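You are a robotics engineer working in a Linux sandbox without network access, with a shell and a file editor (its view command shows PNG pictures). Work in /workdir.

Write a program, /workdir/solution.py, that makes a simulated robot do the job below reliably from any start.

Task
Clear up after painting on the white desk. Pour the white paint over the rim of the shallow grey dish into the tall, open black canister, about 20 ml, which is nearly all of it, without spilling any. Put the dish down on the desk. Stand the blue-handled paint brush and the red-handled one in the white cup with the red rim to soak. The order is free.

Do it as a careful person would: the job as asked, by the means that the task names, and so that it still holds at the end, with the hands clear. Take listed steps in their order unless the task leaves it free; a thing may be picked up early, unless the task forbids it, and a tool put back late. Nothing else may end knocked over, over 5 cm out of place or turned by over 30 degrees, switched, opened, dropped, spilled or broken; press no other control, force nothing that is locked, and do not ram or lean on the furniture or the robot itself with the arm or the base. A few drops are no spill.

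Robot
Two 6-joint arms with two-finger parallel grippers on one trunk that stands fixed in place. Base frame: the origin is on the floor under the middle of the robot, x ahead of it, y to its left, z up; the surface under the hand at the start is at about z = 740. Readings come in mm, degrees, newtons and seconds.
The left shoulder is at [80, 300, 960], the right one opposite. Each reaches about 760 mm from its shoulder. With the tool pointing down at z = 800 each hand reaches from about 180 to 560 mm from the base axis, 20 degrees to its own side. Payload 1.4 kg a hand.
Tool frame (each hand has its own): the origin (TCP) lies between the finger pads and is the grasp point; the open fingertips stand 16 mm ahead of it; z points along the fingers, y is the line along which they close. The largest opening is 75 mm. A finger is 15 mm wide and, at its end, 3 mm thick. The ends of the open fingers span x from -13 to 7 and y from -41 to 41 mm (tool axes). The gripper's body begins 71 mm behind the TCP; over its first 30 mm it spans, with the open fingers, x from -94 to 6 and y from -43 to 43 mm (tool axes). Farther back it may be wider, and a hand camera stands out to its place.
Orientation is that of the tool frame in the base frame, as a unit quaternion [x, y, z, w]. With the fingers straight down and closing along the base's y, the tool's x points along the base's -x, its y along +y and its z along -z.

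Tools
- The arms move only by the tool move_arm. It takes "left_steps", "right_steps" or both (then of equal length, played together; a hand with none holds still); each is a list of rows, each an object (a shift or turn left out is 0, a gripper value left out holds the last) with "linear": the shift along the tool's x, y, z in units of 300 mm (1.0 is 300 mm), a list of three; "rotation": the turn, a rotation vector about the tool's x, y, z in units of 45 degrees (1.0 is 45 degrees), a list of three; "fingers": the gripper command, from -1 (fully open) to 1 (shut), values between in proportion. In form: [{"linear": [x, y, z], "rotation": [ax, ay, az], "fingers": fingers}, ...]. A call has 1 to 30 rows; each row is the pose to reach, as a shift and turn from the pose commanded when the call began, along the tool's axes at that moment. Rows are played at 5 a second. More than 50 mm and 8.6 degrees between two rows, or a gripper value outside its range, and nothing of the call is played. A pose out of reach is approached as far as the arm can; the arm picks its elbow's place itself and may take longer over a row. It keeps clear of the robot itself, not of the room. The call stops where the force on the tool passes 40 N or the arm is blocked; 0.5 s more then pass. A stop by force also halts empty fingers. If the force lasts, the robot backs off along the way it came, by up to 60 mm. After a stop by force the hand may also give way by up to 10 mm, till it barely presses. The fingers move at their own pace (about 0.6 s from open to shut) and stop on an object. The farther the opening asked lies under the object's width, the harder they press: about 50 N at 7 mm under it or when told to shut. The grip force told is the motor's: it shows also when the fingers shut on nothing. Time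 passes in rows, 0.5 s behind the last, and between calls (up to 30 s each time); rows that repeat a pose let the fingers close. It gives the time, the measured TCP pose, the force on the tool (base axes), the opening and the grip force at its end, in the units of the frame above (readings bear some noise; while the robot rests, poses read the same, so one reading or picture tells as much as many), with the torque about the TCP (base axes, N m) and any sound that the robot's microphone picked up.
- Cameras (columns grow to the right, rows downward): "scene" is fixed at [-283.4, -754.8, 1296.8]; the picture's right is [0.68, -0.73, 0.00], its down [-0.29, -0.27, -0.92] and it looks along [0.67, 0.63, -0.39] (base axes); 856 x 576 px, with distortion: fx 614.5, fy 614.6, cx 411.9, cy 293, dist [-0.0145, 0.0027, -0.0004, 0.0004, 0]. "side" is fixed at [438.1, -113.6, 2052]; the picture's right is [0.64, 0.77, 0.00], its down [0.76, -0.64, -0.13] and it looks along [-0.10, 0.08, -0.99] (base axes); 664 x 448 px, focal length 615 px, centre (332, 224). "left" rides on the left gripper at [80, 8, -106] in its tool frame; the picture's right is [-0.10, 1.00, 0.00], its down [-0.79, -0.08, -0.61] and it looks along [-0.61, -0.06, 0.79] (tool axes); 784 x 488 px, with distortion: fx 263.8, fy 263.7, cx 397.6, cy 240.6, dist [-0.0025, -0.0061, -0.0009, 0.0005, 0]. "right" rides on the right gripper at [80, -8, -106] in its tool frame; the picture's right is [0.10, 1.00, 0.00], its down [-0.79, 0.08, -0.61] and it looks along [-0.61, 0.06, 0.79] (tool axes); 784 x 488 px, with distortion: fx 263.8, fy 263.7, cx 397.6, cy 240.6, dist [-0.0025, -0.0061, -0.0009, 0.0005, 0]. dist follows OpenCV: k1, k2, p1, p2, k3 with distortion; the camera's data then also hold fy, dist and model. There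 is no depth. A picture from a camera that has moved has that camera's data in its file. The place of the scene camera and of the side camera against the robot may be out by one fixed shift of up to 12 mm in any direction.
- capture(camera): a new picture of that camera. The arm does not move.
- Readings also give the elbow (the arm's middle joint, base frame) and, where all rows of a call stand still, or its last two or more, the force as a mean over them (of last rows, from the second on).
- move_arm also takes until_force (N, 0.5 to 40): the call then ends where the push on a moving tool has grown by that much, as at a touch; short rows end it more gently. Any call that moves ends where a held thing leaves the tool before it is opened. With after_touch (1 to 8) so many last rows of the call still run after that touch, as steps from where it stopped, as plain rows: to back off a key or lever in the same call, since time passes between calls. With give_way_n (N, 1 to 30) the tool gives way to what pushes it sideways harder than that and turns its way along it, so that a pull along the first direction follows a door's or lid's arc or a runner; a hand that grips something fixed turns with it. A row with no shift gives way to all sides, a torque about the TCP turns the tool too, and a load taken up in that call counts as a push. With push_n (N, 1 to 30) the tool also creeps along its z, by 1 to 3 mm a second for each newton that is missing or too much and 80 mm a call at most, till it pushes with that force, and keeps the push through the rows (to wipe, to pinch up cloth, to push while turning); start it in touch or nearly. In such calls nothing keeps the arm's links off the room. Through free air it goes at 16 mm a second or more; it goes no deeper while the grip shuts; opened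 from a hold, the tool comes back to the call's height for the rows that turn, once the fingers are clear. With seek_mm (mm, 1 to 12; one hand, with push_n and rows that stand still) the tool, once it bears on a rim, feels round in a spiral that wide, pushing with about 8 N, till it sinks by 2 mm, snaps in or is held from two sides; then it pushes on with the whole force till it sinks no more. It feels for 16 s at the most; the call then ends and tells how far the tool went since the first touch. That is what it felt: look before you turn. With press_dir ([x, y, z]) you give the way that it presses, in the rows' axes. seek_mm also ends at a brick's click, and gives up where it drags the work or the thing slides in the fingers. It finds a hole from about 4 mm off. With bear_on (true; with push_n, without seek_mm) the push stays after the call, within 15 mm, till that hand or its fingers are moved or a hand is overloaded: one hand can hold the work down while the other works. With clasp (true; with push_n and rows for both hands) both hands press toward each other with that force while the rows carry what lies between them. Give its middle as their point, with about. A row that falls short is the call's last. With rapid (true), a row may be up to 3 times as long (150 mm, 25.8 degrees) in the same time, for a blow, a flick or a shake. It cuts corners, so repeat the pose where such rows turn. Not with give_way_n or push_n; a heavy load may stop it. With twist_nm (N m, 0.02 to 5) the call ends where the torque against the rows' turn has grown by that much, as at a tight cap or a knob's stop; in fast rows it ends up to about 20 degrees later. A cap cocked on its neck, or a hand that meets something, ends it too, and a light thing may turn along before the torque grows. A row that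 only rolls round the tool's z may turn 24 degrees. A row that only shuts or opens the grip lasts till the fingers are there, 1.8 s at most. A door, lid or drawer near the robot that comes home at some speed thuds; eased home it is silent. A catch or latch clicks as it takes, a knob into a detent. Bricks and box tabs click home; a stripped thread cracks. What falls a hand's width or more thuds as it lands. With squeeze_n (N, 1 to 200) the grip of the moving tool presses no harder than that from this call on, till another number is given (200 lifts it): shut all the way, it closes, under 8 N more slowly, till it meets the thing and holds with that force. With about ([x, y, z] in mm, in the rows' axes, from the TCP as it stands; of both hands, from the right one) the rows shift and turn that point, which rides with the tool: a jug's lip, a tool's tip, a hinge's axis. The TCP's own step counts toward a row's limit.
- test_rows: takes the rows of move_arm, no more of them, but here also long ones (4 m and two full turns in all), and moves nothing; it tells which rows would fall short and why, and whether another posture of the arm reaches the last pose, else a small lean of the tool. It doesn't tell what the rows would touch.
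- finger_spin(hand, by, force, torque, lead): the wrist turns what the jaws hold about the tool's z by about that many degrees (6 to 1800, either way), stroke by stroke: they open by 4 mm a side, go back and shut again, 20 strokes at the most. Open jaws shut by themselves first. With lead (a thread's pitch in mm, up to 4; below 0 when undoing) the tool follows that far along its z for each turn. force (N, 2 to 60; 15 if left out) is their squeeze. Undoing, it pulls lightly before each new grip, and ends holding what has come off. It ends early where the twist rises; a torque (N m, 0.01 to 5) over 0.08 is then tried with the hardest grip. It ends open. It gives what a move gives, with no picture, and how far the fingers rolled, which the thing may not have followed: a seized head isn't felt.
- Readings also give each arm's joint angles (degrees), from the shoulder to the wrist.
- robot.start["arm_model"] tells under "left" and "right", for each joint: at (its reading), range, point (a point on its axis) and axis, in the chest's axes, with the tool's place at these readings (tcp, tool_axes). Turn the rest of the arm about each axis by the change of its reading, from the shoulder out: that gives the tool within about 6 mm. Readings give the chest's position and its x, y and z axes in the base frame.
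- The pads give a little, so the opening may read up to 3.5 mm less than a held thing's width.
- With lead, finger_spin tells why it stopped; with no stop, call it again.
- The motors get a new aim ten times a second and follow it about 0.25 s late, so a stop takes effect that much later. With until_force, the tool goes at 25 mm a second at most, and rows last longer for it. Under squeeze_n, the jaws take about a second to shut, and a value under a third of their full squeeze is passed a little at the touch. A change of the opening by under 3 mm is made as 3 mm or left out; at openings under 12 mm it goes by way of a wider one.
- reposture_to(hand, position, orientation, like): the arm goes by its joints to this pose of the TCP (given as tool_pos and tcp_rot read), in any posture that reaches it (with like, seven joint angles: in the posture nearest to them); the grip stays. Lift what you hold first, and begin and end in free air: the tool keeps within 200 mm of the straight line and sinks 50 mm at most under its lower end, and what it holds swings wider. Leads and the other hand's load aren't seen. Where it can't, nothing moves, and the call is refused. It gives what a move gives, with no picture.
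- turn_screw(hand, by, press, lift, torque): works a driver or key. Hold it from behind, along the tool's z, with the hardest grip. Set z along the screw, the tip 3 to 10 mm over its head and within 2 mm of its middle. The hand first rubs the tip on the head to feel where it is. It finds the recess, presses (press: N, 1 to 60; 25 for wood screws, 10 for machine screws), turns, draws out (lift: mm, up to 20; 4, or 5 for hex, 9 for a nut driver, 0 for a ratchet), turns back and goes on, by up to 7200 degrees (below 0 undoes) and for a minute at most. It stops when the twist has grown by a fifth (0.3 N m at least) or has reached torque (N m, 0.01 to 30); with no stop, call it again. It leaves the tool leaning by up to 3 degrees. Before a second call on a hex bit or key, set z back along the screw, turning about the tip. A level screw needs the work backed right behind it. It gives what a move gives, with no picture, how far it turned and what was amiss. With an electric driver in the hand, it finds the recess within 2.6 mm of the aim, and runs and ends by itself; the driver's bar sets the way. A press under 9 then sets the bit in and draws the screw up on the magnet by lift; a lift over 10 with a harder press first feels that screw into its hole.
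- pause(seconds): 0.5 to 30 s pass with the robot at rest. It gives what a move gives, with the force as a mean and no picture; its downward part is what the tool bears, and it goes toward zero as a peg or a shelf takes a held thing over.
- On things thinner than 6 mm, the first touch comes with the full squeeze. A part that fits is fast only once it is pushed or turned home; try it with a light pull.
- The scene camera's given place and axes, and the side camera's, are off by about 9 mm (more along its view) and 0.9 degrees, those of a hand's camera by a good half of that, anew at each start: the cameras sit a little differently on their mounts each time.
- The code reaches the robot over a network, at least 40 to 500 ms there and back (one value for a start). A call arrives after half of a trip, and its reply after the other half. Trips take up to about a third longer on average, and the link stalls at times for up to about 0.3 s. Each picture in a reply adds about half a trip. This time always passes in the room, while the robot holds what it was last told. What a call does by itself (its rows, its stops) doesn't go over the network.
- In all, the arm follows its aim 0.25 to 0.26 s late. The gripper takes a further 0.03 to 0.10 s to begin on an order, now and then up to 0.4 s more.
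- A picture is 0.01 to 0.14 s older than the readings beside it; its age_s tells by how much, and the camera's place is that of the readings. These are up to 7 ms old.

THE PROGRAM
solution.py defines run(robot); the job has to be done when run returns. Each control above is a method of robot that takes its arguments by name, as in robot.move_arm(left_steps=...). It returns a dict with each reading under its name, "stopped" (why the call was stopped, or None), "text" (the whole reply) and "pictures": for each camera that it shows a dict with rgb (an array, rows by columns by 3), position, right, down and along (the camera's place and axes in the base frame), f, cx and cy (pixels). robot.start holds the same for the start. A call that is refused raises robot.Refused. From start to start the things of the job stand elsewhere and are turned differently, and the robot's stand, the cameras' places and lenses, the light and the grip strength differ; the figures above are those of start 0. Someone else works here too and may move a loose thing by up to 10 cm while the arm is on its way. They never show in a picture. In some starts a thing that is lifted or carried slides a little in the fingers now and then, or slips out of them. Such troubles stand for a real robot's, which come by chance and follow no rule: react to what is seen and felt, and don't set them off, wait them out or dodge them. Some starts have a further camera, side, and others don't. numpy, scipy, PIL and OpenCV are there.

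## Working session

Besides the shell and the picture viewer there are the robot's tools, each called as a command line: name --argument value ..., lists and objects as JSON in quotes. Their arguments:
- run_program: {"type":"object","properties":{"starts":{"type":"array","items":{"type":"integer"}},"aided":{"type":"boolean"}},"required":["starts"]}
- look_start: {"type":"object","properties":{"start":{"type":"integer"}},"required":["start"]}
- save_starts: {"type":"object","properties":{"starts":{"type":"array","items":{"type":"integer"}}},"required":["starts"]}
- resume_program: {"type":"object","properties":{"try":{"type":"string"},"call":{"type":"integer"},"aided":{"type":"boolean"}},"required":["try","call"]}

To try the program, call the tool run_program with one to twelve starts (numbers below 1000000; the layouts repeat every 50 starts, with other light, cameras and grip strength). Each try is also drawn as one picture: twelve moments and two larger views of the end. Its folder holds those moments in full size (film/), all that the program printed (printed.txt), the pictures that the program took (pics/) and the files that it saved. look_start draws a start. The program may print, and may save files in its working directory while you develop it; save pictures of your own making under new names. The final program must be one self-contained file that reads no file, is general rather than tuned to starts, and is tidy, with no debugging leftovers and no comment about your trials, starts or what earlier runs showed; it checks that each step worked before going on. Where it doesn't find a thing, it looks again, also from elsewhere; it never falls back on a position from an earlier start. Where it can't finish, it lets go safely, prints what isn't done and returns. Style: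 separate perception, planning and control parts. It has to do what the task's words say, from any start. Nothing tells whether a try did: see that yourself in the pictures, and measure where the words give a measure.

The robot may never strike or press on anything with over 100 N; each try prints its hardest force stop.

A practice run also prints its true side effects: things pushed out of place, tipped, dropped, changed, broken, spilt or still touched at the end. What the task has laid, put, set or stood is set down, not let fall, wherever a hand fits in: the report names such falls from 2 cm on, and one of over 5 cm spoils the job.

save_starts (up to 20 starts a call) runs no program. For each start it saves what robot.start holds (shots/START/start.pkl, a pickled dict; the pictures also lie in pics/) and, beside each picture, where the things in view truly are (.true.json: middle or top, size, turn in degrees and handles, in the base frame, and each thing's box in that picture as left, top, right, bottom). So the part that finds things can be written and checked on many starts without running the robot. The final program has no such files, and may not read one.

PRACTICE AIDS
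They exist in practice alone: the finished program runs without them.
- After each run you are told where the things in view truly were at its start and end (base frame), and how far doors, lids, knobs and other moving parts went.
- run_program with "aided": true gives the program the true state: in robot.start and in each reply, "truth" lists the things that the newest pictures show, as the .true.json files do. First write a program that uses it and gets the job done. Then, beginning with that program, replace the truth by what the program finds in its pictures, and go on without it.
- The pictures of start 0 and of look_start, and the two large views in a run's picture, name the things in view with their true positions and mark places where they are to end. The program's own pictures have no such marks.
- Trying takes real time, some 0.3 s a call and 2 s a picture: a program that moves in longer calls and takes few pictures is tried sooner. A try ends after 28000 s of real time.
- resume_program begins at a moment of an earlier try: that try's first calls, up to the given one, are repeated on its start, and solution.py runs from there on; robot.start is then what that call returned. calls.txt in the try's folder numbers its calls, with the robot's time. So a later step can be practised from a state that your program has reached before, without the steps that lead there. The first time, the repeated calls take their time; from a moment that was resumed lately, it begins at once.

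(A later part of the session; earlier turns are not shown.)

```bash
cd /workdir; wc -l src/*.py; ls runs | tail -20
```

```text
   12 src/00_head.py
  192 src/10_geometry.py
   96 src/15_things.py
  224 src/20_camera.py
  190 src/30_finders.py
  148 src/35_held.py
  154 src/40_planning.py
   99 src/45_pour_plan.py
  103 src/47_brush_plan.py
  106 src/60_control.py
  149 src/65_workplace.py
  361 src/70_job.py
 1834 total
022_start30
022_start31
023_start32
023_start34
023_start35
023_start36
023_start37
023_start38
024_start105
024_start156
024_start203
024_start39
024_start41
024_start42
024_start43
024_start44
024_start45
024_start46
024_start47
024_start48
```

```bash
cd /workdir; cat src/00_head.py src/10_geometry.py src/15_things.py src/45_pour_plan.py
```

```text
import itertools
from contextlib import suppress
from dataclasses import dataclass
from functools import cached_property

import cv2
import numpy as np
from scipy import ndimage
from scipy.optimize import least_squares
from scipy.spatial import cKDTree
from scipy.spatial.transform import Rotation

# ======================================================================================
# Geometry and kinematics (mm and degrees; poses are 4 x 4 matrices in the base frame)
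# ======================================================================================

FORWARD, LEFT, UP = np.eye(3)
POINTING_DOWN = np.diag([-1.0, 1.0, -1.0])


def unit(v):
    v = np.asarray(v, float)
    return v / np.maximum(np.linalg.norm(v, axis=-1, keepdims=True), 1e-12)


def dot(a, b):
    return (a * b).sum(-1)


def rotation(vector):
    return Rotation.from_rotvec(vector, degrees=True).as_matrix()


def rotation_vector(matrix):
    return Rotation.from_matrix(matrix).as_rotvec(degrees=True)


def turn(axis, angle):
    return rotation(unit(axis) * angle)


def pose(matrix=np.eye(3), position=(0.0, 0.0, 0.0)):
    result = np.eye(4)
    result[:3, :3], result[:3, 3] = matrix, position
    return result


def inverse(frame):
    return np.linalg.inv(frame)


def transform(frame, points):
    return np.asarray(points, float) @ frame[:3, :3].T + frame[:3, 3]


def shifted(frame, shift):
    result = np.array(frame, float)
    result[..., :3, 3] += shift
    return result


def heading(angle):
    """Level unit vector at this angle from the base's x axis."""
    a = np.radians(angle)
    return np.stack([np.cos(a), np.sin(a), np.zeros_like(a)], -1)


def bearing(vector):
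    return np.degrees(np.arctan2(vector[..., 1], vector[..., 0]))


def attitude(yaw, lean, bank=0.0):
    """Tool orientation: fingers down, leaned ahead by `lean`, banked, then yawed."""
    return turn(UP, yaw) @ turn(FORWARD, bank) @ turn(LEFT, -lean) @ POINTING_DOWN


def distance_between(a, b):
    """Shift and turn between two poses."""
    return (np.linalg.norm(a[:3, 3] - b[:3, 3]),
            np.linalg.norm(rotation_vector(a[:3, :3].T @ b[:3, :3])))


def blend(a, b, shares):
    """Poses at these shares of the straight way from a to b."""
    shares = np.asarray(shares, float)[:, None]
    result = np.tile(np.eye(4), (len(shares), 1, 1))
    result[:, :3, :3] = a[:3, :3] @ rotation(shares * rotation_vector(a[:3, :3].T @ b[:3, :3]))
    result[:, :3, 3] = a[:3, 3] + shares * (b[:3, 3] - a[:3, 3])
    return result


def densify(waypoints, step=15.0, step_angle=5.0):
    """Closely spaced poses along straight legs through the waypoints."""
    path = [np.array(waypoints[:1])]
    for a, b in zip(waypoints[:-1], waypoints[1:]):
        shift, angle = distance_between(a, b)
        count = max(1, int(np.ceil(max(shift / step, angle / step_angle))))
        path.append(blend(a, b, np.arange(1, count + 1) / count))
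    return np.concatenate(path)


class Kinematics:
    """Closed-form model of one arm, with the errors of its readings.

    Angles are: base yaw, shoulder, elbow, wrist pitch, wrist yaw and roll. `errors` holds
    their six offsets, the turn and shift of the camera on its mount, the share of SAG, and
    the error of the TCP's place in the arm's home posture.
    """

    USUAL_ERRORS = np.array([0, 0.3, -2.3, 2.5, 0, 0, 0, 0, 0, 0, 0, 0, 0.8, 7.5, 0, -1])
    ERROR_SPREAD = np.array([0.6, 0.4, 0.7, 3, 1.5, 3, 0.3, 0.3, 0.3, 4, 4, 6, 0.2, 2, 2, 2])
    SAG = np.array([0.0, 0.10, 0.20, 0.34, 0.40, 0.0]) / 100   # degrees per mm of lever
    HAND_CENTRE = np.array([-44.0, 0.0, -110.0])

    def __init__(self, model, chest):
        used = np.linalg.norm(model["axis"], axis=1) > 0.5
        points = np.array(model["point"])[used] + chest
        axes = unit(np.array(model["axis"])[used])
        home = pose(Rotation.from_matrix(np.array(model["tool_axes"]).T).as_matrix(),
                    np.array(model["tcp"]) + chest)
        wrist = points[5] + axes[5] * dot(points[4] - points[5], axes[5])
        self.base = np.array([points[0, 0], points[0, 1], points[1, 2]])
        self.shoulder_offset = np.linalg.norm((points[1] - points[0])[:2])
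        self.links = np.linalg.norm(np.diff([*points[1:4], wrist], axis=0), axis=1)
        self.wrist_in_tool = transform(inverse(home), wrist)
        signs = np.sign([axes[0, 2], 1, 1, 1, -dot(axes[4], home[:3, 0]), dot(axes[5], home[:3, 2])])
        travel = (np.array(model["range"])[used] - np.array(model["at"])[used, None]) * signs[:, None]
        self.home_angles, self.home_position = self.solve(home)[0], home[:3, 3]
        self.limits = np.sort(travel, axis=1) + self.home_angles[:, None]
        self.errors = self.USUAL_ERRORS.copy()

    def solve(self, tool):
        """Angles for tool poses, and by how many mm the arm could stretch further."""
        x, y, z = np.moveaxis(tool[..., :3, :3], -1, 0)
        reach = tool[..., :3, 3] + tool[..., :3, :3] @ self.wrist_in_tool - self.base
        ahead = heading(bearing(reach))
        pitch = np.arctan2(dot(z, ahead), z[..., 2]) % (2 * np.pi)
        yaw = np.arcsin(np.clip(dot(z, np.cross(UP, ahead)), -1, 1))
        unrolled = ahead * np.cos(pitch)[..., None] - UP * np.sin(pitch)[..., None]
        roll = np.arctan2(-dot(unrolled, y), dot(unrolled, x))
        upper, fore, neck = self.links
        out = dot(reach, ahead) - self.shoulder_offset - neck * np.sin(pitch)
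        rise = reach[..., 2] - neck * np.cos(pitch)
        span = np.hypot(out, rise)
        elbow = np.arccos(np.clip((span**2 - upper**2 - fore**2) / (2 * upper * fore), -1, 1))
        shoulder = np.arctan2(out, rise) - np.arctan2(fore * np.sin(elbow), upper + fore * np.cos(elbow))
        angles = [np.radians(bearing(reach)), shoulder, elbow, pitch - shoulder - elbow, yaw, roll]
        return np.degrees(np.stack(angles, -1)), upper + fore - span

    def forward(self, angles):
        """Tool poses, and the places of shoulder, elbow, wrist pitch joint and wrist."""
        ahead = heading(angles[..., 0])
        across = np.cross(UP, ahead)
        a = np.radians(angles)[..., None]
        joints = [self.base + ahead * self.shoulder_offset]
        pitch = 0.0
        for index, length in enumerate(self.links):
            pitch = pitch + a[..., index + 1, :]
            along = ahead * np.sin(pitch) + UP * np.cos(pitch)
            joints.append(joints[-1] + length * along)
        z = along * np.cos(a[..., 4, :]) + across * np.sin(a[..., 4, :])
        unrolled = ahead * np.cos(pitch) - UP * np.sin(pitch)
        x = unrolled * np.cos(a[..., 5, :]) + np.cross(z, unrolled) * np.sin(a[..., 5, :])
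        tool = np.tile(np.eye(4), angles.shape[:-1] + (1, 1))
        tool[..., :3, :3] = np.stack([x, np.cross(z, x), z], -1)
        tool[..., :3, 3] = joints[-1] - tool[..., :3, :3] @ self.wrist_in_tool
        return tool, np.stack(joints, -2)

    def offsets(self, angles, errors):
        """True angles less read angles: fixed offsets and the sag under the hand's weight."""
        tool, joints = self.forward(angles)
        ahead = heading(angles[..., 0])
        levers = (tool[..., :3, 3] + tool[..., :3, :3] @ self.HAND_CENTRE)[..., None, :] - joints
        along = unit(joints[..., 3, :] - joints[..., 2, :])
        yaw_axis = np.cross(along, np.cross(UP, ahead))
        torques = np.zeros(angles.shape)
        torques[..., 1:4] = dot(levers[..., :3, :], ahead[..., None, :])
        torques[..., 4] = dot(np.cross(levers[..., 3, :], -UP), yaw_axis)
        return errors[:6] + errors[12] * self.SAG * torques

    def base_shift(self, errors):
        at_home = self.forward(self.home_angles + self.offsets(self.home_angles, errors))[0]
        return self.home_position + errors[13:16] - at_home[:3, 3]

    def true_pose(self, read, errors=None):
        errors = self.errors if errors is None else errors
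        angles = self.solve(read)[0]
        return shifted(self.forward(angles + self.offsets(angles, errors))[0], self.base_shift(errors))

    def read_angles(self, true):
        """The angles to be read at true tool poses, and the arm's spare stretch."""
        angles, stretch = self.solve(shifted(true, -self.base_shift(self.errors)))
        return angles - self.offsets(angles, self.errors), stretch

    def read_pose(self, true):
        return self.forward(self.read_angles(true)[0])[0]

    def margin(self, true):
        """Room left at true tool poses: the least of joint travel (degrees) and stretch (mm)."""
        angles, stretch = self.read_angles(true)
        travel = np.minimum(angles - self.limits[:, 0], self.limits[:, 1] - angles)
        return np.minimum(travel.min(-1), stretch)


# ======================================================================================
# What is known beforehand: the sizes of the gripper and of the things of the job
# ======================================================================================

DESK = 740.0
WORK_AREA = np.array([[260.0, -560.0], [860.0, 460.0]])
FULL_OPENING = 75.0
OPEN_FINGERTIPS = np.array([[5.8, -39.1, 9.5], [5.8, 39.1, 9.5]])


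def corners(xs, ys, zs):
    return np.array(list(itertools.product(xs, ys, zs)), float)


def gripper_parts(opening):
    """Convex parts that enclose what a hand's camera sees of its own gripper (tool frame)."""
    parts = [np.vstack([corners((-94, 10), (-47, 47), (-60, -100)), corners((-10,), (-40, 40), (-112,))])]
    for side in (-1, 1):
        pad = side * opening / 2
        parts.append(np.vstack([corners((-9, 8), (pad, pad + 4 * side), (13,)),
                                corners((-88, 10), (pad, pad + 28 * side), (-60, -72))]))
    return parts


def hand_spheres(opening):
    """Rows of (x, y, z, radius) that enclose a hand and its camera; the fingertips come first."""
    rows = [(2, side * (opening / 2 + 1), 7, 8) for side in (-1, 1)]
    rows += [(x, y, -79, 23) for x in (-77, -43, -9) for y in (-28, 0, 28)]
    rows += [(-44, 0, z, 36) for z in (-115, -145, -175)]
    rows += [(10, 0, -128, 11), (32, 0, -128, 11), (54, 0, -128, 11), (88, -6, -120, 19), (88, 6, -120, 19)]
    for side in (-1, 1):
        rows += [(x, side * (opening / 2 + out), z, radius) for x, out, z, radius in
                 ((-8, 4, -12, 11), (-5, 7, -32, 13), (-28, 7, -32, 13), (-8, 11, -54, 17),
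                  (-38, 11, -54, 17), (-66, 11, -60, 17))]
    return np.array(rows, float)


def darkness(colour):
    return 1 - np.minimum(colour.mean(-1), 1.05)


def blackness(colour):
    return np.clip(1.25 - 2.2 * colour.max(-1), 0, 1)


def redness(colour):
    red, green, blue = np.moveaxis(colour, -1, 0)
    return np.maximum(red - np.maximum(green, blue) - 1.5 * np.maximum(green - blue, 0), 0) / (red + 0.15)


def blueness(colour):
    red, green, blue = np.moveaxis(colour, -1, 0)
    return np.maximum(blue - red - 0.5 * np.maximum(green - 0.8 * blue, 0), 0) / (blue + 0.15)


@dataclass(frozen=True)
class Vessel:
    """A round vessel whose wall, from the height `band` up, stands out by its `tint`.

    `tinted` and `plain` are level rings (height, inner radius, outer radius) in which any
    picture of the standing vessel shows that tint, or doesn't.
    """

    name: str
    foot_radius: float
    radius: float
    height: float
    band: float
    tint: object
    contrast: float
    tinted: tuple
    plain: tuple

    def ring(self, height, count=48):
        radius = np.interp(height, (0, self.height), (self.foot_radius, self.radius))
        return radius * heading(np.arange(count) * 360 / count) + height * UP


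DISH = Vessel("dish", 46.5, 49.3, 17.0, 0.0, darkness, 0.08,
              tinted=((13, 43, 51),), plain=((13, 0, 34), (13, 56, 64)))
CANISTER = Vessel("canister", 44.5, 44.5, 160.0, 0.0, blackness, 0.2,
                  tinted=((5, 0, 40), (80, 0, 40), (155, 0, 40)), plain=((0, 50, 62),))
CUP = Vessel("cup", 29.0, 39.0, 85.0, 76.0, redness, 0.1,
             tinted=((82, 33, 41),), plain=((82, 0, 25), (82, 47, 55)))
LID = Vessel("lid", 50.0, 50.0, 22.0, 0.0, blackness, 0.2,
             tinted=((20, 0, 44),), plain=((20, 58, 66),))

DISH_RIM = (46.8, 49.8)     # inner and outer radius
DISH_FLOOR = 4.5
CUP_FLOOR = 6.0
BRUSH_LENGTH = 178.0
HANDLE_LENGTH = 136.0
BRUSH_RADIUS = 3.7
BRUSH_TINTS = {"blue brush": blueness, "red brush": redness}


# ======================================================================================
# Planning: the dish
# ======================================================================================

DISH_OPENING = 20.0
DISH_PINCH = np.array([3.0, 0.0, 11.0])     # the point between the pads that meets the wall
PINCH_HEIGHT = 9.5
SHALLOWEST_PINCH = 14.0
WALL_FLARE = 5.0
HOVER = 55.0
POURING_TILT = 51.0                         # at this tilt the dish keeps about 2 ml
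FULL_TILT = 60.0
RIM_GAP = 22.0


def dish_grip(side, lean):
    """Tool pose in the dish's frame for a pinch on the wall at its left (1) or right (-1)."""
    matrix = attitude(0, lean, -side * WALL_FLARE)
    return pose(matrix, np.array([0, side * (DISH.radius - 2), PINCH_HEIGHT]) - matrix @ DISH_PINCH)


def dish_spheres(grip):
    points = np.vstack([(DISH.radius - 8) * heading(np.arange(0, 360, 15)), 18 * heading(np.arange(0, 360, 72))])
    return spheres_at(transform(inverse(grip), points + UP * DISH.height / 2), 9.5)


@dataclass
class Pour:
    """A way to pour: the level dish's yaw, its lip's bearing on it and the lip's offset over the mouth."""

    yaw: float
    lip: float
    offset: np.ndarray

    def dish_at(self, canister, tilt):
        """Pose of the dish at a tilt, with its lip just over the canister's mouth."""
        towards = heading(self.yaw + self.lip)
        matrix = turn(np.cross(UP, towards), tilt) @ turn(UP, self.yaw)
        height = CANISTER.height + RIM_GAP + DISH.height * np.cos(np.radians(tilt))
        lip = DISH.radius * heading(self.lip) + DISH.height * UP
        return pose(matrix, canister + self.offset - 4 * towards + height * UP - matrix @ lip)

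    def tools(self, canister, grip, tilts):
        return np.array([self.dish_at(canister, tilt) @ grip for tilt in tilts])


def plan_pour(space, canister, grip):
    """The best way to pour with this grip, and its merit."""
    opposite = bearing(-transform(grip, DISH_PINCH))
    ahead = bearing(canister - space.kinematics.base)
    ways = [Pour(ahead + yaw, opposite + lip, -short * heading(ahead))
            for yaw in range(-75, 76, 15) for lip in range(-45, 46, 15) for short in (0, 12)]
    freedom = space.freedom([way.tools(canister, grip, np.linspace(0, FULL_TILT, 5)) for way in ways]).min(1)
    merit = np.minimum(freedom, 20) - [abs(way.lip - opposite) / 8 + abs(way.yaw - ahead) / 30
                                       + 2 * np.linalg.norm(way.offset) for way in ways]
    merit[freedom < 3] -= 100
    return ways[merit.argmax()], merit.max()


def plan_dish_stand(space, place, grip):
    """The best pose of the standing dish for this grip (its yaw is free), and its merit."""
    yaws = np.arange(-100, 101, 10)
    stands = [pose(turn(UP, bearing(place - space.kinematics.base) + yaw), place) for yaw in yaws]
    freedom = space.freedom([[shifted(stand @ grip, lift * UP) for lift in (0, 30, 70, 120, 180)]
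                             for stand in stands]).min(1)
    merit = np.minimum(freedom, 18) - np.abs(yaws) / 25
    merit[freedom < 5] -= 100
    return stands[merit.argmax()], merit.max()


def plan_dish_rest(kinematics, room, grip):
    """Where to put the dish down: in its old place, or if that is taken, further in on the desk."""
    space = Space(kinematics, room, DISH_OPENING, dish_spheres(grip), (DISH,))
    lying = np.vstack([NO_SPHERES] + [brush_spheres(brush) for brush in room.lying.values()])
    options = []
    for shift in [np.zeros(3)] + [far * heading(way) for far in (35, 70, 120) for way in (0, -45, 45, -90, 90)]:
        place = room.places[DISH] + shift
        stand, merit = plan_dish_stand(space, place, grip)
        if merit > -50 and gaps_to_spheres(spheres_at(place, DISH.radius), lying) > 5:
            return stand
        options.append((merit, stand))
    return max(options, key=lambda option: option[0])[1]


def plan_dish_pick(kinematics, room):
    """The grip with which an arm can best both lift the dish and pour: (merit, grip, stand).

    Leaning fingers reach further, but hold the wall less securely.
    """
    options = []
    for side, lean in itertools.product((1, -1), (15, 25, 30, 34, 38, 42, 46, 50)):
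        grip = dish_grip(side, lean)
        stand, lifting = plan_dish_stand(Space(kinematics, room, DISH_OPENING, without=(DISH,)),
                                         room.places[DISH], grip)
        pouring = plan_pour(Space(kinematics, room, 3.0, without=(DISH,)), room.places[CANISTER], grip)[1]
        options.append((lifting + pouring - abs(lean - 30) / 10 - max(lean - 34, 0) ** 2 / 5, grip, stand))
    return max(options, key=lambda option: option[0])
```

```bash
cd /workdir; cat src/70_job.py
```

```text
# ======================================================================================
# The job: the paint
# ======================================================================================

ATTEMPTS = 6


class PaintStep:
    """Pours the paint from the dish into the canister and puts the dish down."""

    def __init__(self, place):
        self.place, self.room = place, place.room
        self.arm = self.grip = self.first_grip = self.pour = None
        self.tilt, self.picks = 0.0, 0
        self.poured = self.done = False

    @property
    def name(self):
        return "putting the dish down" if self.poured else "pouring the paint and putting the dish down"

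    def attempt(self):
        self.picks += 1
        self.pick_up()
        if not self.poured:
            self.carry_to_canister()
            self.empty()
        self.put_down()
        if self.sight_dish(self.arm.look()) is None:
            self.place.place_of(DISH)
        self.done = True

    def recover(self):
        if self.arm is not None and self.arm.holding:
            self.put_down()
        elif self.arm is not None:
            self.place.let_go(self.arm)
        self.tilt = 0.0

    def sight_dish(self, picture):
        """Notes where a close picture shows the standing dish; gives that with its seeming height, or None."""
        seen = find_standing_dish(picture, self.room.places[DISH])
        if seen is None:
            self.room.missing.add(DISH)
        else:
            self.room.places[DISH] = np.r_[seen[:2], DESK]
        return seen

    def measure_grip(self):
        """Looks how the dish sits in the fingers, and gives the picture."""
        for _ in range(2):
            picture = self.arm.look()
            grip = find_held_dish(picture, self.first_grip) if self.arm.holding else None
            if grip is not None:
                self.grip = grip
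                return picture
        raise Trouble("the dish isn't held as it should be")

    def check_hold(self):
        self.measure_grip()
        if transform(self.grip, DISH_PINCH)[2] > SHALLOWEST_PINCH and self.picks < ATTEMPTS - 2:
            raise Trouble("the dish has slid towards the fingertips")

    def pick_up(self):
        self.place.place_of(CANISTER)
        self.place.place_of(DISH)
        options = [(*plan_dish_pick(arm.kinematics, self.room), arm) for arm in self.place.free_arms()]
        merit, self.grip, stand, arm = max(options, key=lambda option: option[0])
        if merit < -50:
            raise Trouble("no hand can both lift the dish and pour from it")
        self.arm = arm
        self.place.park(self.place.other(arm))
        arm.set_fingers(DISH_OPENING)
        self.place.travel(arm, shifted(stand @ self.grip, HOVER * UP))
        self.place.calibration.refine(self.place.glance(arm))
        self.aim_at_dish(stand, self.place.calibration.pictures[-1], 20.0)
        above = shifted(stand @ self.grip, 20 * UP)
        arm.follow([above], STEADY)
        arm.settle(above)
        self.aim_at_dish(stand, arm.look(), 6.0)
        arm.land(stand @ self.grip)
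        arm.set_fingers(0)
        if not arm.holding:
            raise Trouble("the fingers missed the dish's wall")
        self.grip = self.first_grip = inverse(stand) @ arm.pose
        arm.follow([shifted(arm.pose, 30 * UP)], GENTLE)
        self.check_hold()
        self.first_grip = self.grip

    def aim_at_dish(self, stand, picture, tolerance):
        """Corrects the dish's pose `stand` by a close picture, as long as it hasn't been moved."""
        seen = self.sight_dish(picture)
        if seen is None or np.linalg.norm(seen - stand[:3, 3]) > tolerance:
            raise Trouble("the dish isn't where it was")
        stand[:3, 3] = seen

    def carry(self, goal):
        """Carries the level dish to a pose, and looks after each leg how it sits in the fingers."""
        path = self.place.route(self.arm, goal @ self.grip, dish_spheres(self.grip), (DISH,), level=True)
        for leg in np.array_split(path @ inverse(self.grip), np.ceil(len(path) / 9)):
            self.arm.follow(leg @ self.grip, STEADY)
            self.check_hold()

    def carry_to_canister(self):
        """Brings the dish over the canister, which the other hand then watches."""
        arm, watcher = self.arm, self.place.other(self.arm)
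        for _ in range(ATTEMPTS):
            canister = self.place.place_of(CANISTER)
            self.pour, merit = plan_pour(Space(arm.kinematics, self.room, arm.opening, without=(DISH,)),
                                         canister, self.grip)
            if merit < -50:
                raise Trouble("the canister is out of reach")
            self.place.park(watcher)
            self.carry(self.pour.dish_at(canister, 0))
            tools = self.pour.tools(canister, self.grip, np.linspace(0, FULL_TILT, 4))
            sweep = arm_spheres(arm.kinematics, tools, arm.opening, dish_spheres(self.grip)).reshape(-1, 4)
            seen = self.place.watch(watcher, canister + np.vstack([CANISTER.ring(20, 6), CANISTER.ring(190, 6)]),
                                    lambda picture: self.place.sight(CANISTER, picture), sweep)
            if seen is None:
                self.room.missing.add(CANISTER)
            elif np.linalg.norm(seen - canister) < 12:
                return
        raise Trouble("the canister doesn't stay in its place")

    def tilt_to(self, tilt):
        tilts = np.linspace(self.tilt, tilt, 2 + int(abs(tilt - self.tilt) / 10))[1:]
        tools = self.pour.tools(self.room.places[CANISTER], self.grip, tilts)
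        self.arm.follow(tools, GENTLE if tilt > self.tilt else STEADY)
        self.tilt = tilt
        self.arm.settle(tools[-1], tolerance=10.0, tries=1)

    def check_canister(self):
        known = self.room.places[CANISTER]
        place, support = fit_vessel(CANISTER, [self.place.other(self.arm).look()], known)
        if support < 0.25 or np.linalg.norm(place - known) > 10:
            self.room.missing.add(CANISTER)
            raise Trouble("the canister isn't where it was")

    def empty(self):
        """Tilts the dish step by step till nearly all of the paint has run out."""
        for tilt in (10, 20, 28, 36, 44):
            self.tilt_to(tilt)
            self.measure_grip()
            self.check_canister()
        for tilt in (POURING_TILT, FULL_TILT, FULL_TILT):
            self.tilt_to(tilt)
            self.arm.rest(3.0)
            self.poured = paint_left(self.measure_grip(), self.grip) < 3.5
            if self.poured:
                return
            self.check_canister()
        raise Trouble("the paint doesn't run out of the dish")

    def put_down(self):
        """Levels the held dish and stands it on the desk."""
        arm = self.arm
        if self.tilt:
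            self.tilt_to(0)
        self.place.park(self.place.other(arm))
        stand = plan_dish_rest(arm.kinematics, self.room, self.grip)
        self.room.places[DISH] = stand[:3, 3]
        self.place.travel(arm, shifted(stand @ self.grip, 25 * UP), STEADY,
                          load=dish_spheres(self.grip), without=(DISH,), level=True)
        with suppress(Trouble):
            self.measure_grip()
        if not arm.holding:
            raise Trouble("the dish slipped out")
        arm.follow([shifted(stand @ self.grip, 8 * UP)], GENTLE)
        arm.land(stand @ self.grip)
        self.place.let_go(arm)


# ======================================================================================
# The job: the brushes
# ======================================================================================

class BrushStep:
    """Stands one brush in the cup, bristles down."""

    def __init__(self, place, brush):
        self.place, self.room, self.brush, self.tint = place, place.room, brush, BRUSH_TINTS[brush]
        self.name = f"standing the {brush} in the cup"
        self.arm = self.pinch = self.held = None

    @property
    def done(self):
        return self.brush in self.room.standing

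    def attempt(self):
        self.place.place_of(CUP)
        if self.brush not in self.room.lying and self.held is not None:
            self.look_into_cup([self.brush])
        if not self.done:
            self.pick_up()
            self.lower(self.carry_to_cup())
            self.look_into_cup([*self.room.standing, self.brush])
        if not self.done:
            raise Trouble(f"the {self.brush} doesn't show in the cup")

    def recover(self):
        """Lays the brush back where it lay, if it is held."""
        arm = self.arm
        if arm is None:
            return
        if arm.holding:
            self.place.park(self.place.other(arm))
            self.place.travel(arm, hovering(arm.kinematics, self.pinch, 70), load=brush_spheres(self.held))
            arm.follow([shifted(self.pinch, 14 * UP)], STEADY)
            arm.step_to(shifted(self.pinch, 2 * UP))
            self.room.lying[self.brush] = HELD_BRUSH.seen_from(inverse(self.pinch))
        self.place.let_go(arm)

    def choose_hand(self, brush):
        """The arm that can best take the lying brush to the cup, and its tool pose for the pinch."""
        options = [(*plan_brush_pick(Space(arm.kinematics, self.room, BRUSH_OPENING), brush), arm)
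                   for arm in self.place.free_arms()]
        for tool, merit, arm in sorted(options, key=lambda option: -option[1]):
            if merit > -50 and plan_dip(arm.kinematics, self.room, HELD_BRUSH)[1] > -50:
                return arm, tool
        raise Trouble(f"no hand reaches both the {self.brush} and the cup")

    def pick_up(self):
        if self.brush not in self.room.lying:
            self.room.lying[self.brush] = self.place.search(
                self.brush, lambda pictures: find_brush(self.tint, pictures, DESK_PLANE, WORK_AREA))
        known = self.room.lying[self.brush]
        self.arm, tool = self.choose_hand(known)
        arm = self.arm
        self.place.park(self.place.other(arm))
        arm.set_fingers(BRUSH_OPENING)
        self.place.travel(arm, hovering(arm.kinematics, tool, 70))
        picture = self.place.glance(arm)
        self.place.calibration.refine(picture)
        seen = find_brush(self.tint, [picture], DESK_PLANE, area_around(known.at(BRUSH_LENGTH / 2), 190))
        del self.room.lying[self.brush]
        if seen is None:
            raise Trouble(f"the {self.brush} isn't where it was")
        if np.linalg.norm(seen.at(np.array([0, 150])) - known.at(np.array([0, 150])), axis=1).max() > 20:
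            self.room.lying[self.brush] = seen
            raise Trouble(f"the {self.brush} has been moved")
        self.pinch = shifted(tool, seen.at(GRIP_DISTANCE) - known.at(GRIP_DISTANCE))
        arm.follow([shifted(self.pinch, 14 * UP)], STEADY)
        arm.settle(shifted(self.pinch, 14 * UP))
        for opening in (12, 0):
            arm.land(self.pinch)
            arm.set_fingers(opening)
        if not arm.holding:
            raise Trouble(f"the fingers missed the {self.brush}")
        self.held = HELD_BRUSH
        arm.follow([hovering(arm.kinematics, self.pinch, lift) for lift in (25, 60)], STEADY)
        if not arm.holding or find_held_brush(self.tint, [(arm.look(), arm.pose)], self.held) is None:
            raise Trouble(f"the {self.brush} isn't held as it should be")

    def carry_to_cup(self):
        """Brings the brush over the cup, where the other hand measures both; gives the way in."""
        arm, watcher = self.arm, self.place.other(self.arm)
        for _ in range(ATTEMPTS):
            cup, held = self.place.place_of(CUP), self.held
            dip, merit = plan_dip(arm.kinematics, self.room, held)
            if merit < -50:
                raise Trouble("the cup is out of reach")
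            tools = dip.tools(cup, held)
            self.place.park(watcher)
            self.place.travel(arm, tools[0], load=brush_spheres(held))
            if not arm.holding:
                raise Trouble(f"the {self.brush} slipped out")
            self.measure_over_cup(tools)
            if (CUP not in self.room.missing and np.linalg.norm(self.room.places[CUP] - cup) < 15
                    and np.linalg.norm(self.held.tip - held.tip) < 25):
                return dip.tools(self.room.places[CUP], self.held)
        raise Trouble("the cup doesn't stay in its place")

    def measure_over_cup(self, tools):
        """Has the other hand look where the cup stands and how the brush sits in the fingers."""
        def measure(picture):
            views.append((picture, arm.pose))
            found["cup"] = self.place.sight(CUP, picture)
            found["brush"] = find_held_brush(self.tint, views, self.held)
            return None if any(value is None for value in found.values()) else found

        arm, cup = self.arm, self.room.places[CUP]
        views, found = [(arm.look(), arm.pose)], {"cup": None, "brush": None}
        sweep = arm_spheres(arm.kinematics, np.vstack([tools, retreat(tools[-1])]), RELEASE_OPENING).reshape(-1, 4)
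        targets = np.vstack([cup + CUP_SURROUNDINGS, transform(tools[0], self.held.at(np.arange(20, 101, 20)))])
        self.place.watch(self.place.other(arm), targets, measure, sweep,
                         lambda eyes: 4 * np.abs(unit(eyes - targets.mean(0)) @ tools[0][:3, 1]))
        if found["brush"] is None:
            raise Trouble(f"the {self.brush} isn't held as it should be")
        self.held = found["brush"]
        if found["cup"] is None:
            self.room.missing.add(CUP)

    def lower(self, tools):
        """Stands the brush on the cup's floor and leaves it there."""
        arm = self.arm
        arm.follow([shifted(tools[1], 8 * UP)], STEADY)
        arm.settle(shifted(tools[1], 8 * UP), tolerance=2.0)
        for tool in tools[2:]:
            arm.step_to(tool, STEADY)
            arm.settle(tool, tolerance=2.5, tries=1)
        arm.set_fingers(RELEASE_OPENING)
        arm.follow(retreat(arm.pose), STEADY)

    def look_into_cup(self, names):
        """Notes which of these brushes stand in the cup; looks from elsewhere while any doesn't show."""
        def note(picture):
            pictures.append(picture)
            cup = self.place.sight(CUP, picture)
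            for name in set(names) - set(seen):
                brush = None if cup is None else find_standing_brush(BRUSH_TINTS[name], pictures[-2:], cup)
                if brush is not None:
                    seen[name] = brush
            return seen if len(seen) == len(names) else None

        watcher, pictures, seen = self.place.other(self.arm), [self.arm.look()], {}
        if note(watcher.look()) is None:
            self.room.standing.update(seen)
            self.place.park(self.arm)
            self.place.watch(watcher, self.room.places[CUP] + CUP_SURROUNDINGS, note)
        for name in names:
            self.room.standing.pop(name, None)
        self.room.standing.update(seen)


# ======================================================================================
# The job as a whole
# ======================================================================================

def carry_out(step):
    """Tries a step till it has worked, leaving the hands empty; gives the last trouble if it never does."""
    trouble = None
    for _ in range(ATTEMPTS):
        try:
            step.attempt()
            return None
        except Exception as error:
            trouble = error
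        for _ in range(3):
            with suppress(Exception):
                step.recover()
                break
    return trouble


def run(robot):
    place = Workplace(robot)
    try:
        place.survey()
    except (Trouble, robot.Refused) as trouble:
        print(f"Nothing is done: {trouble}.")
        return
    steps = [PaintStep(place), *(BrushStep(place, brush) for brush in BRUSH_TINTS)]
    troubles = {}
    for step in steps + steps[1:]:
        if not step.done and not troubles.get(step):
            troubles[step] = carry_out(step)
    for arm in place.arms:
        with suppress(Trouble, robot.Refused):
            place.park(arm)
    for step in steps:
        if not step.done:
            print(f"Not done: {step.name} ({troubles[step] or 'it no longer shows there'}).")
```

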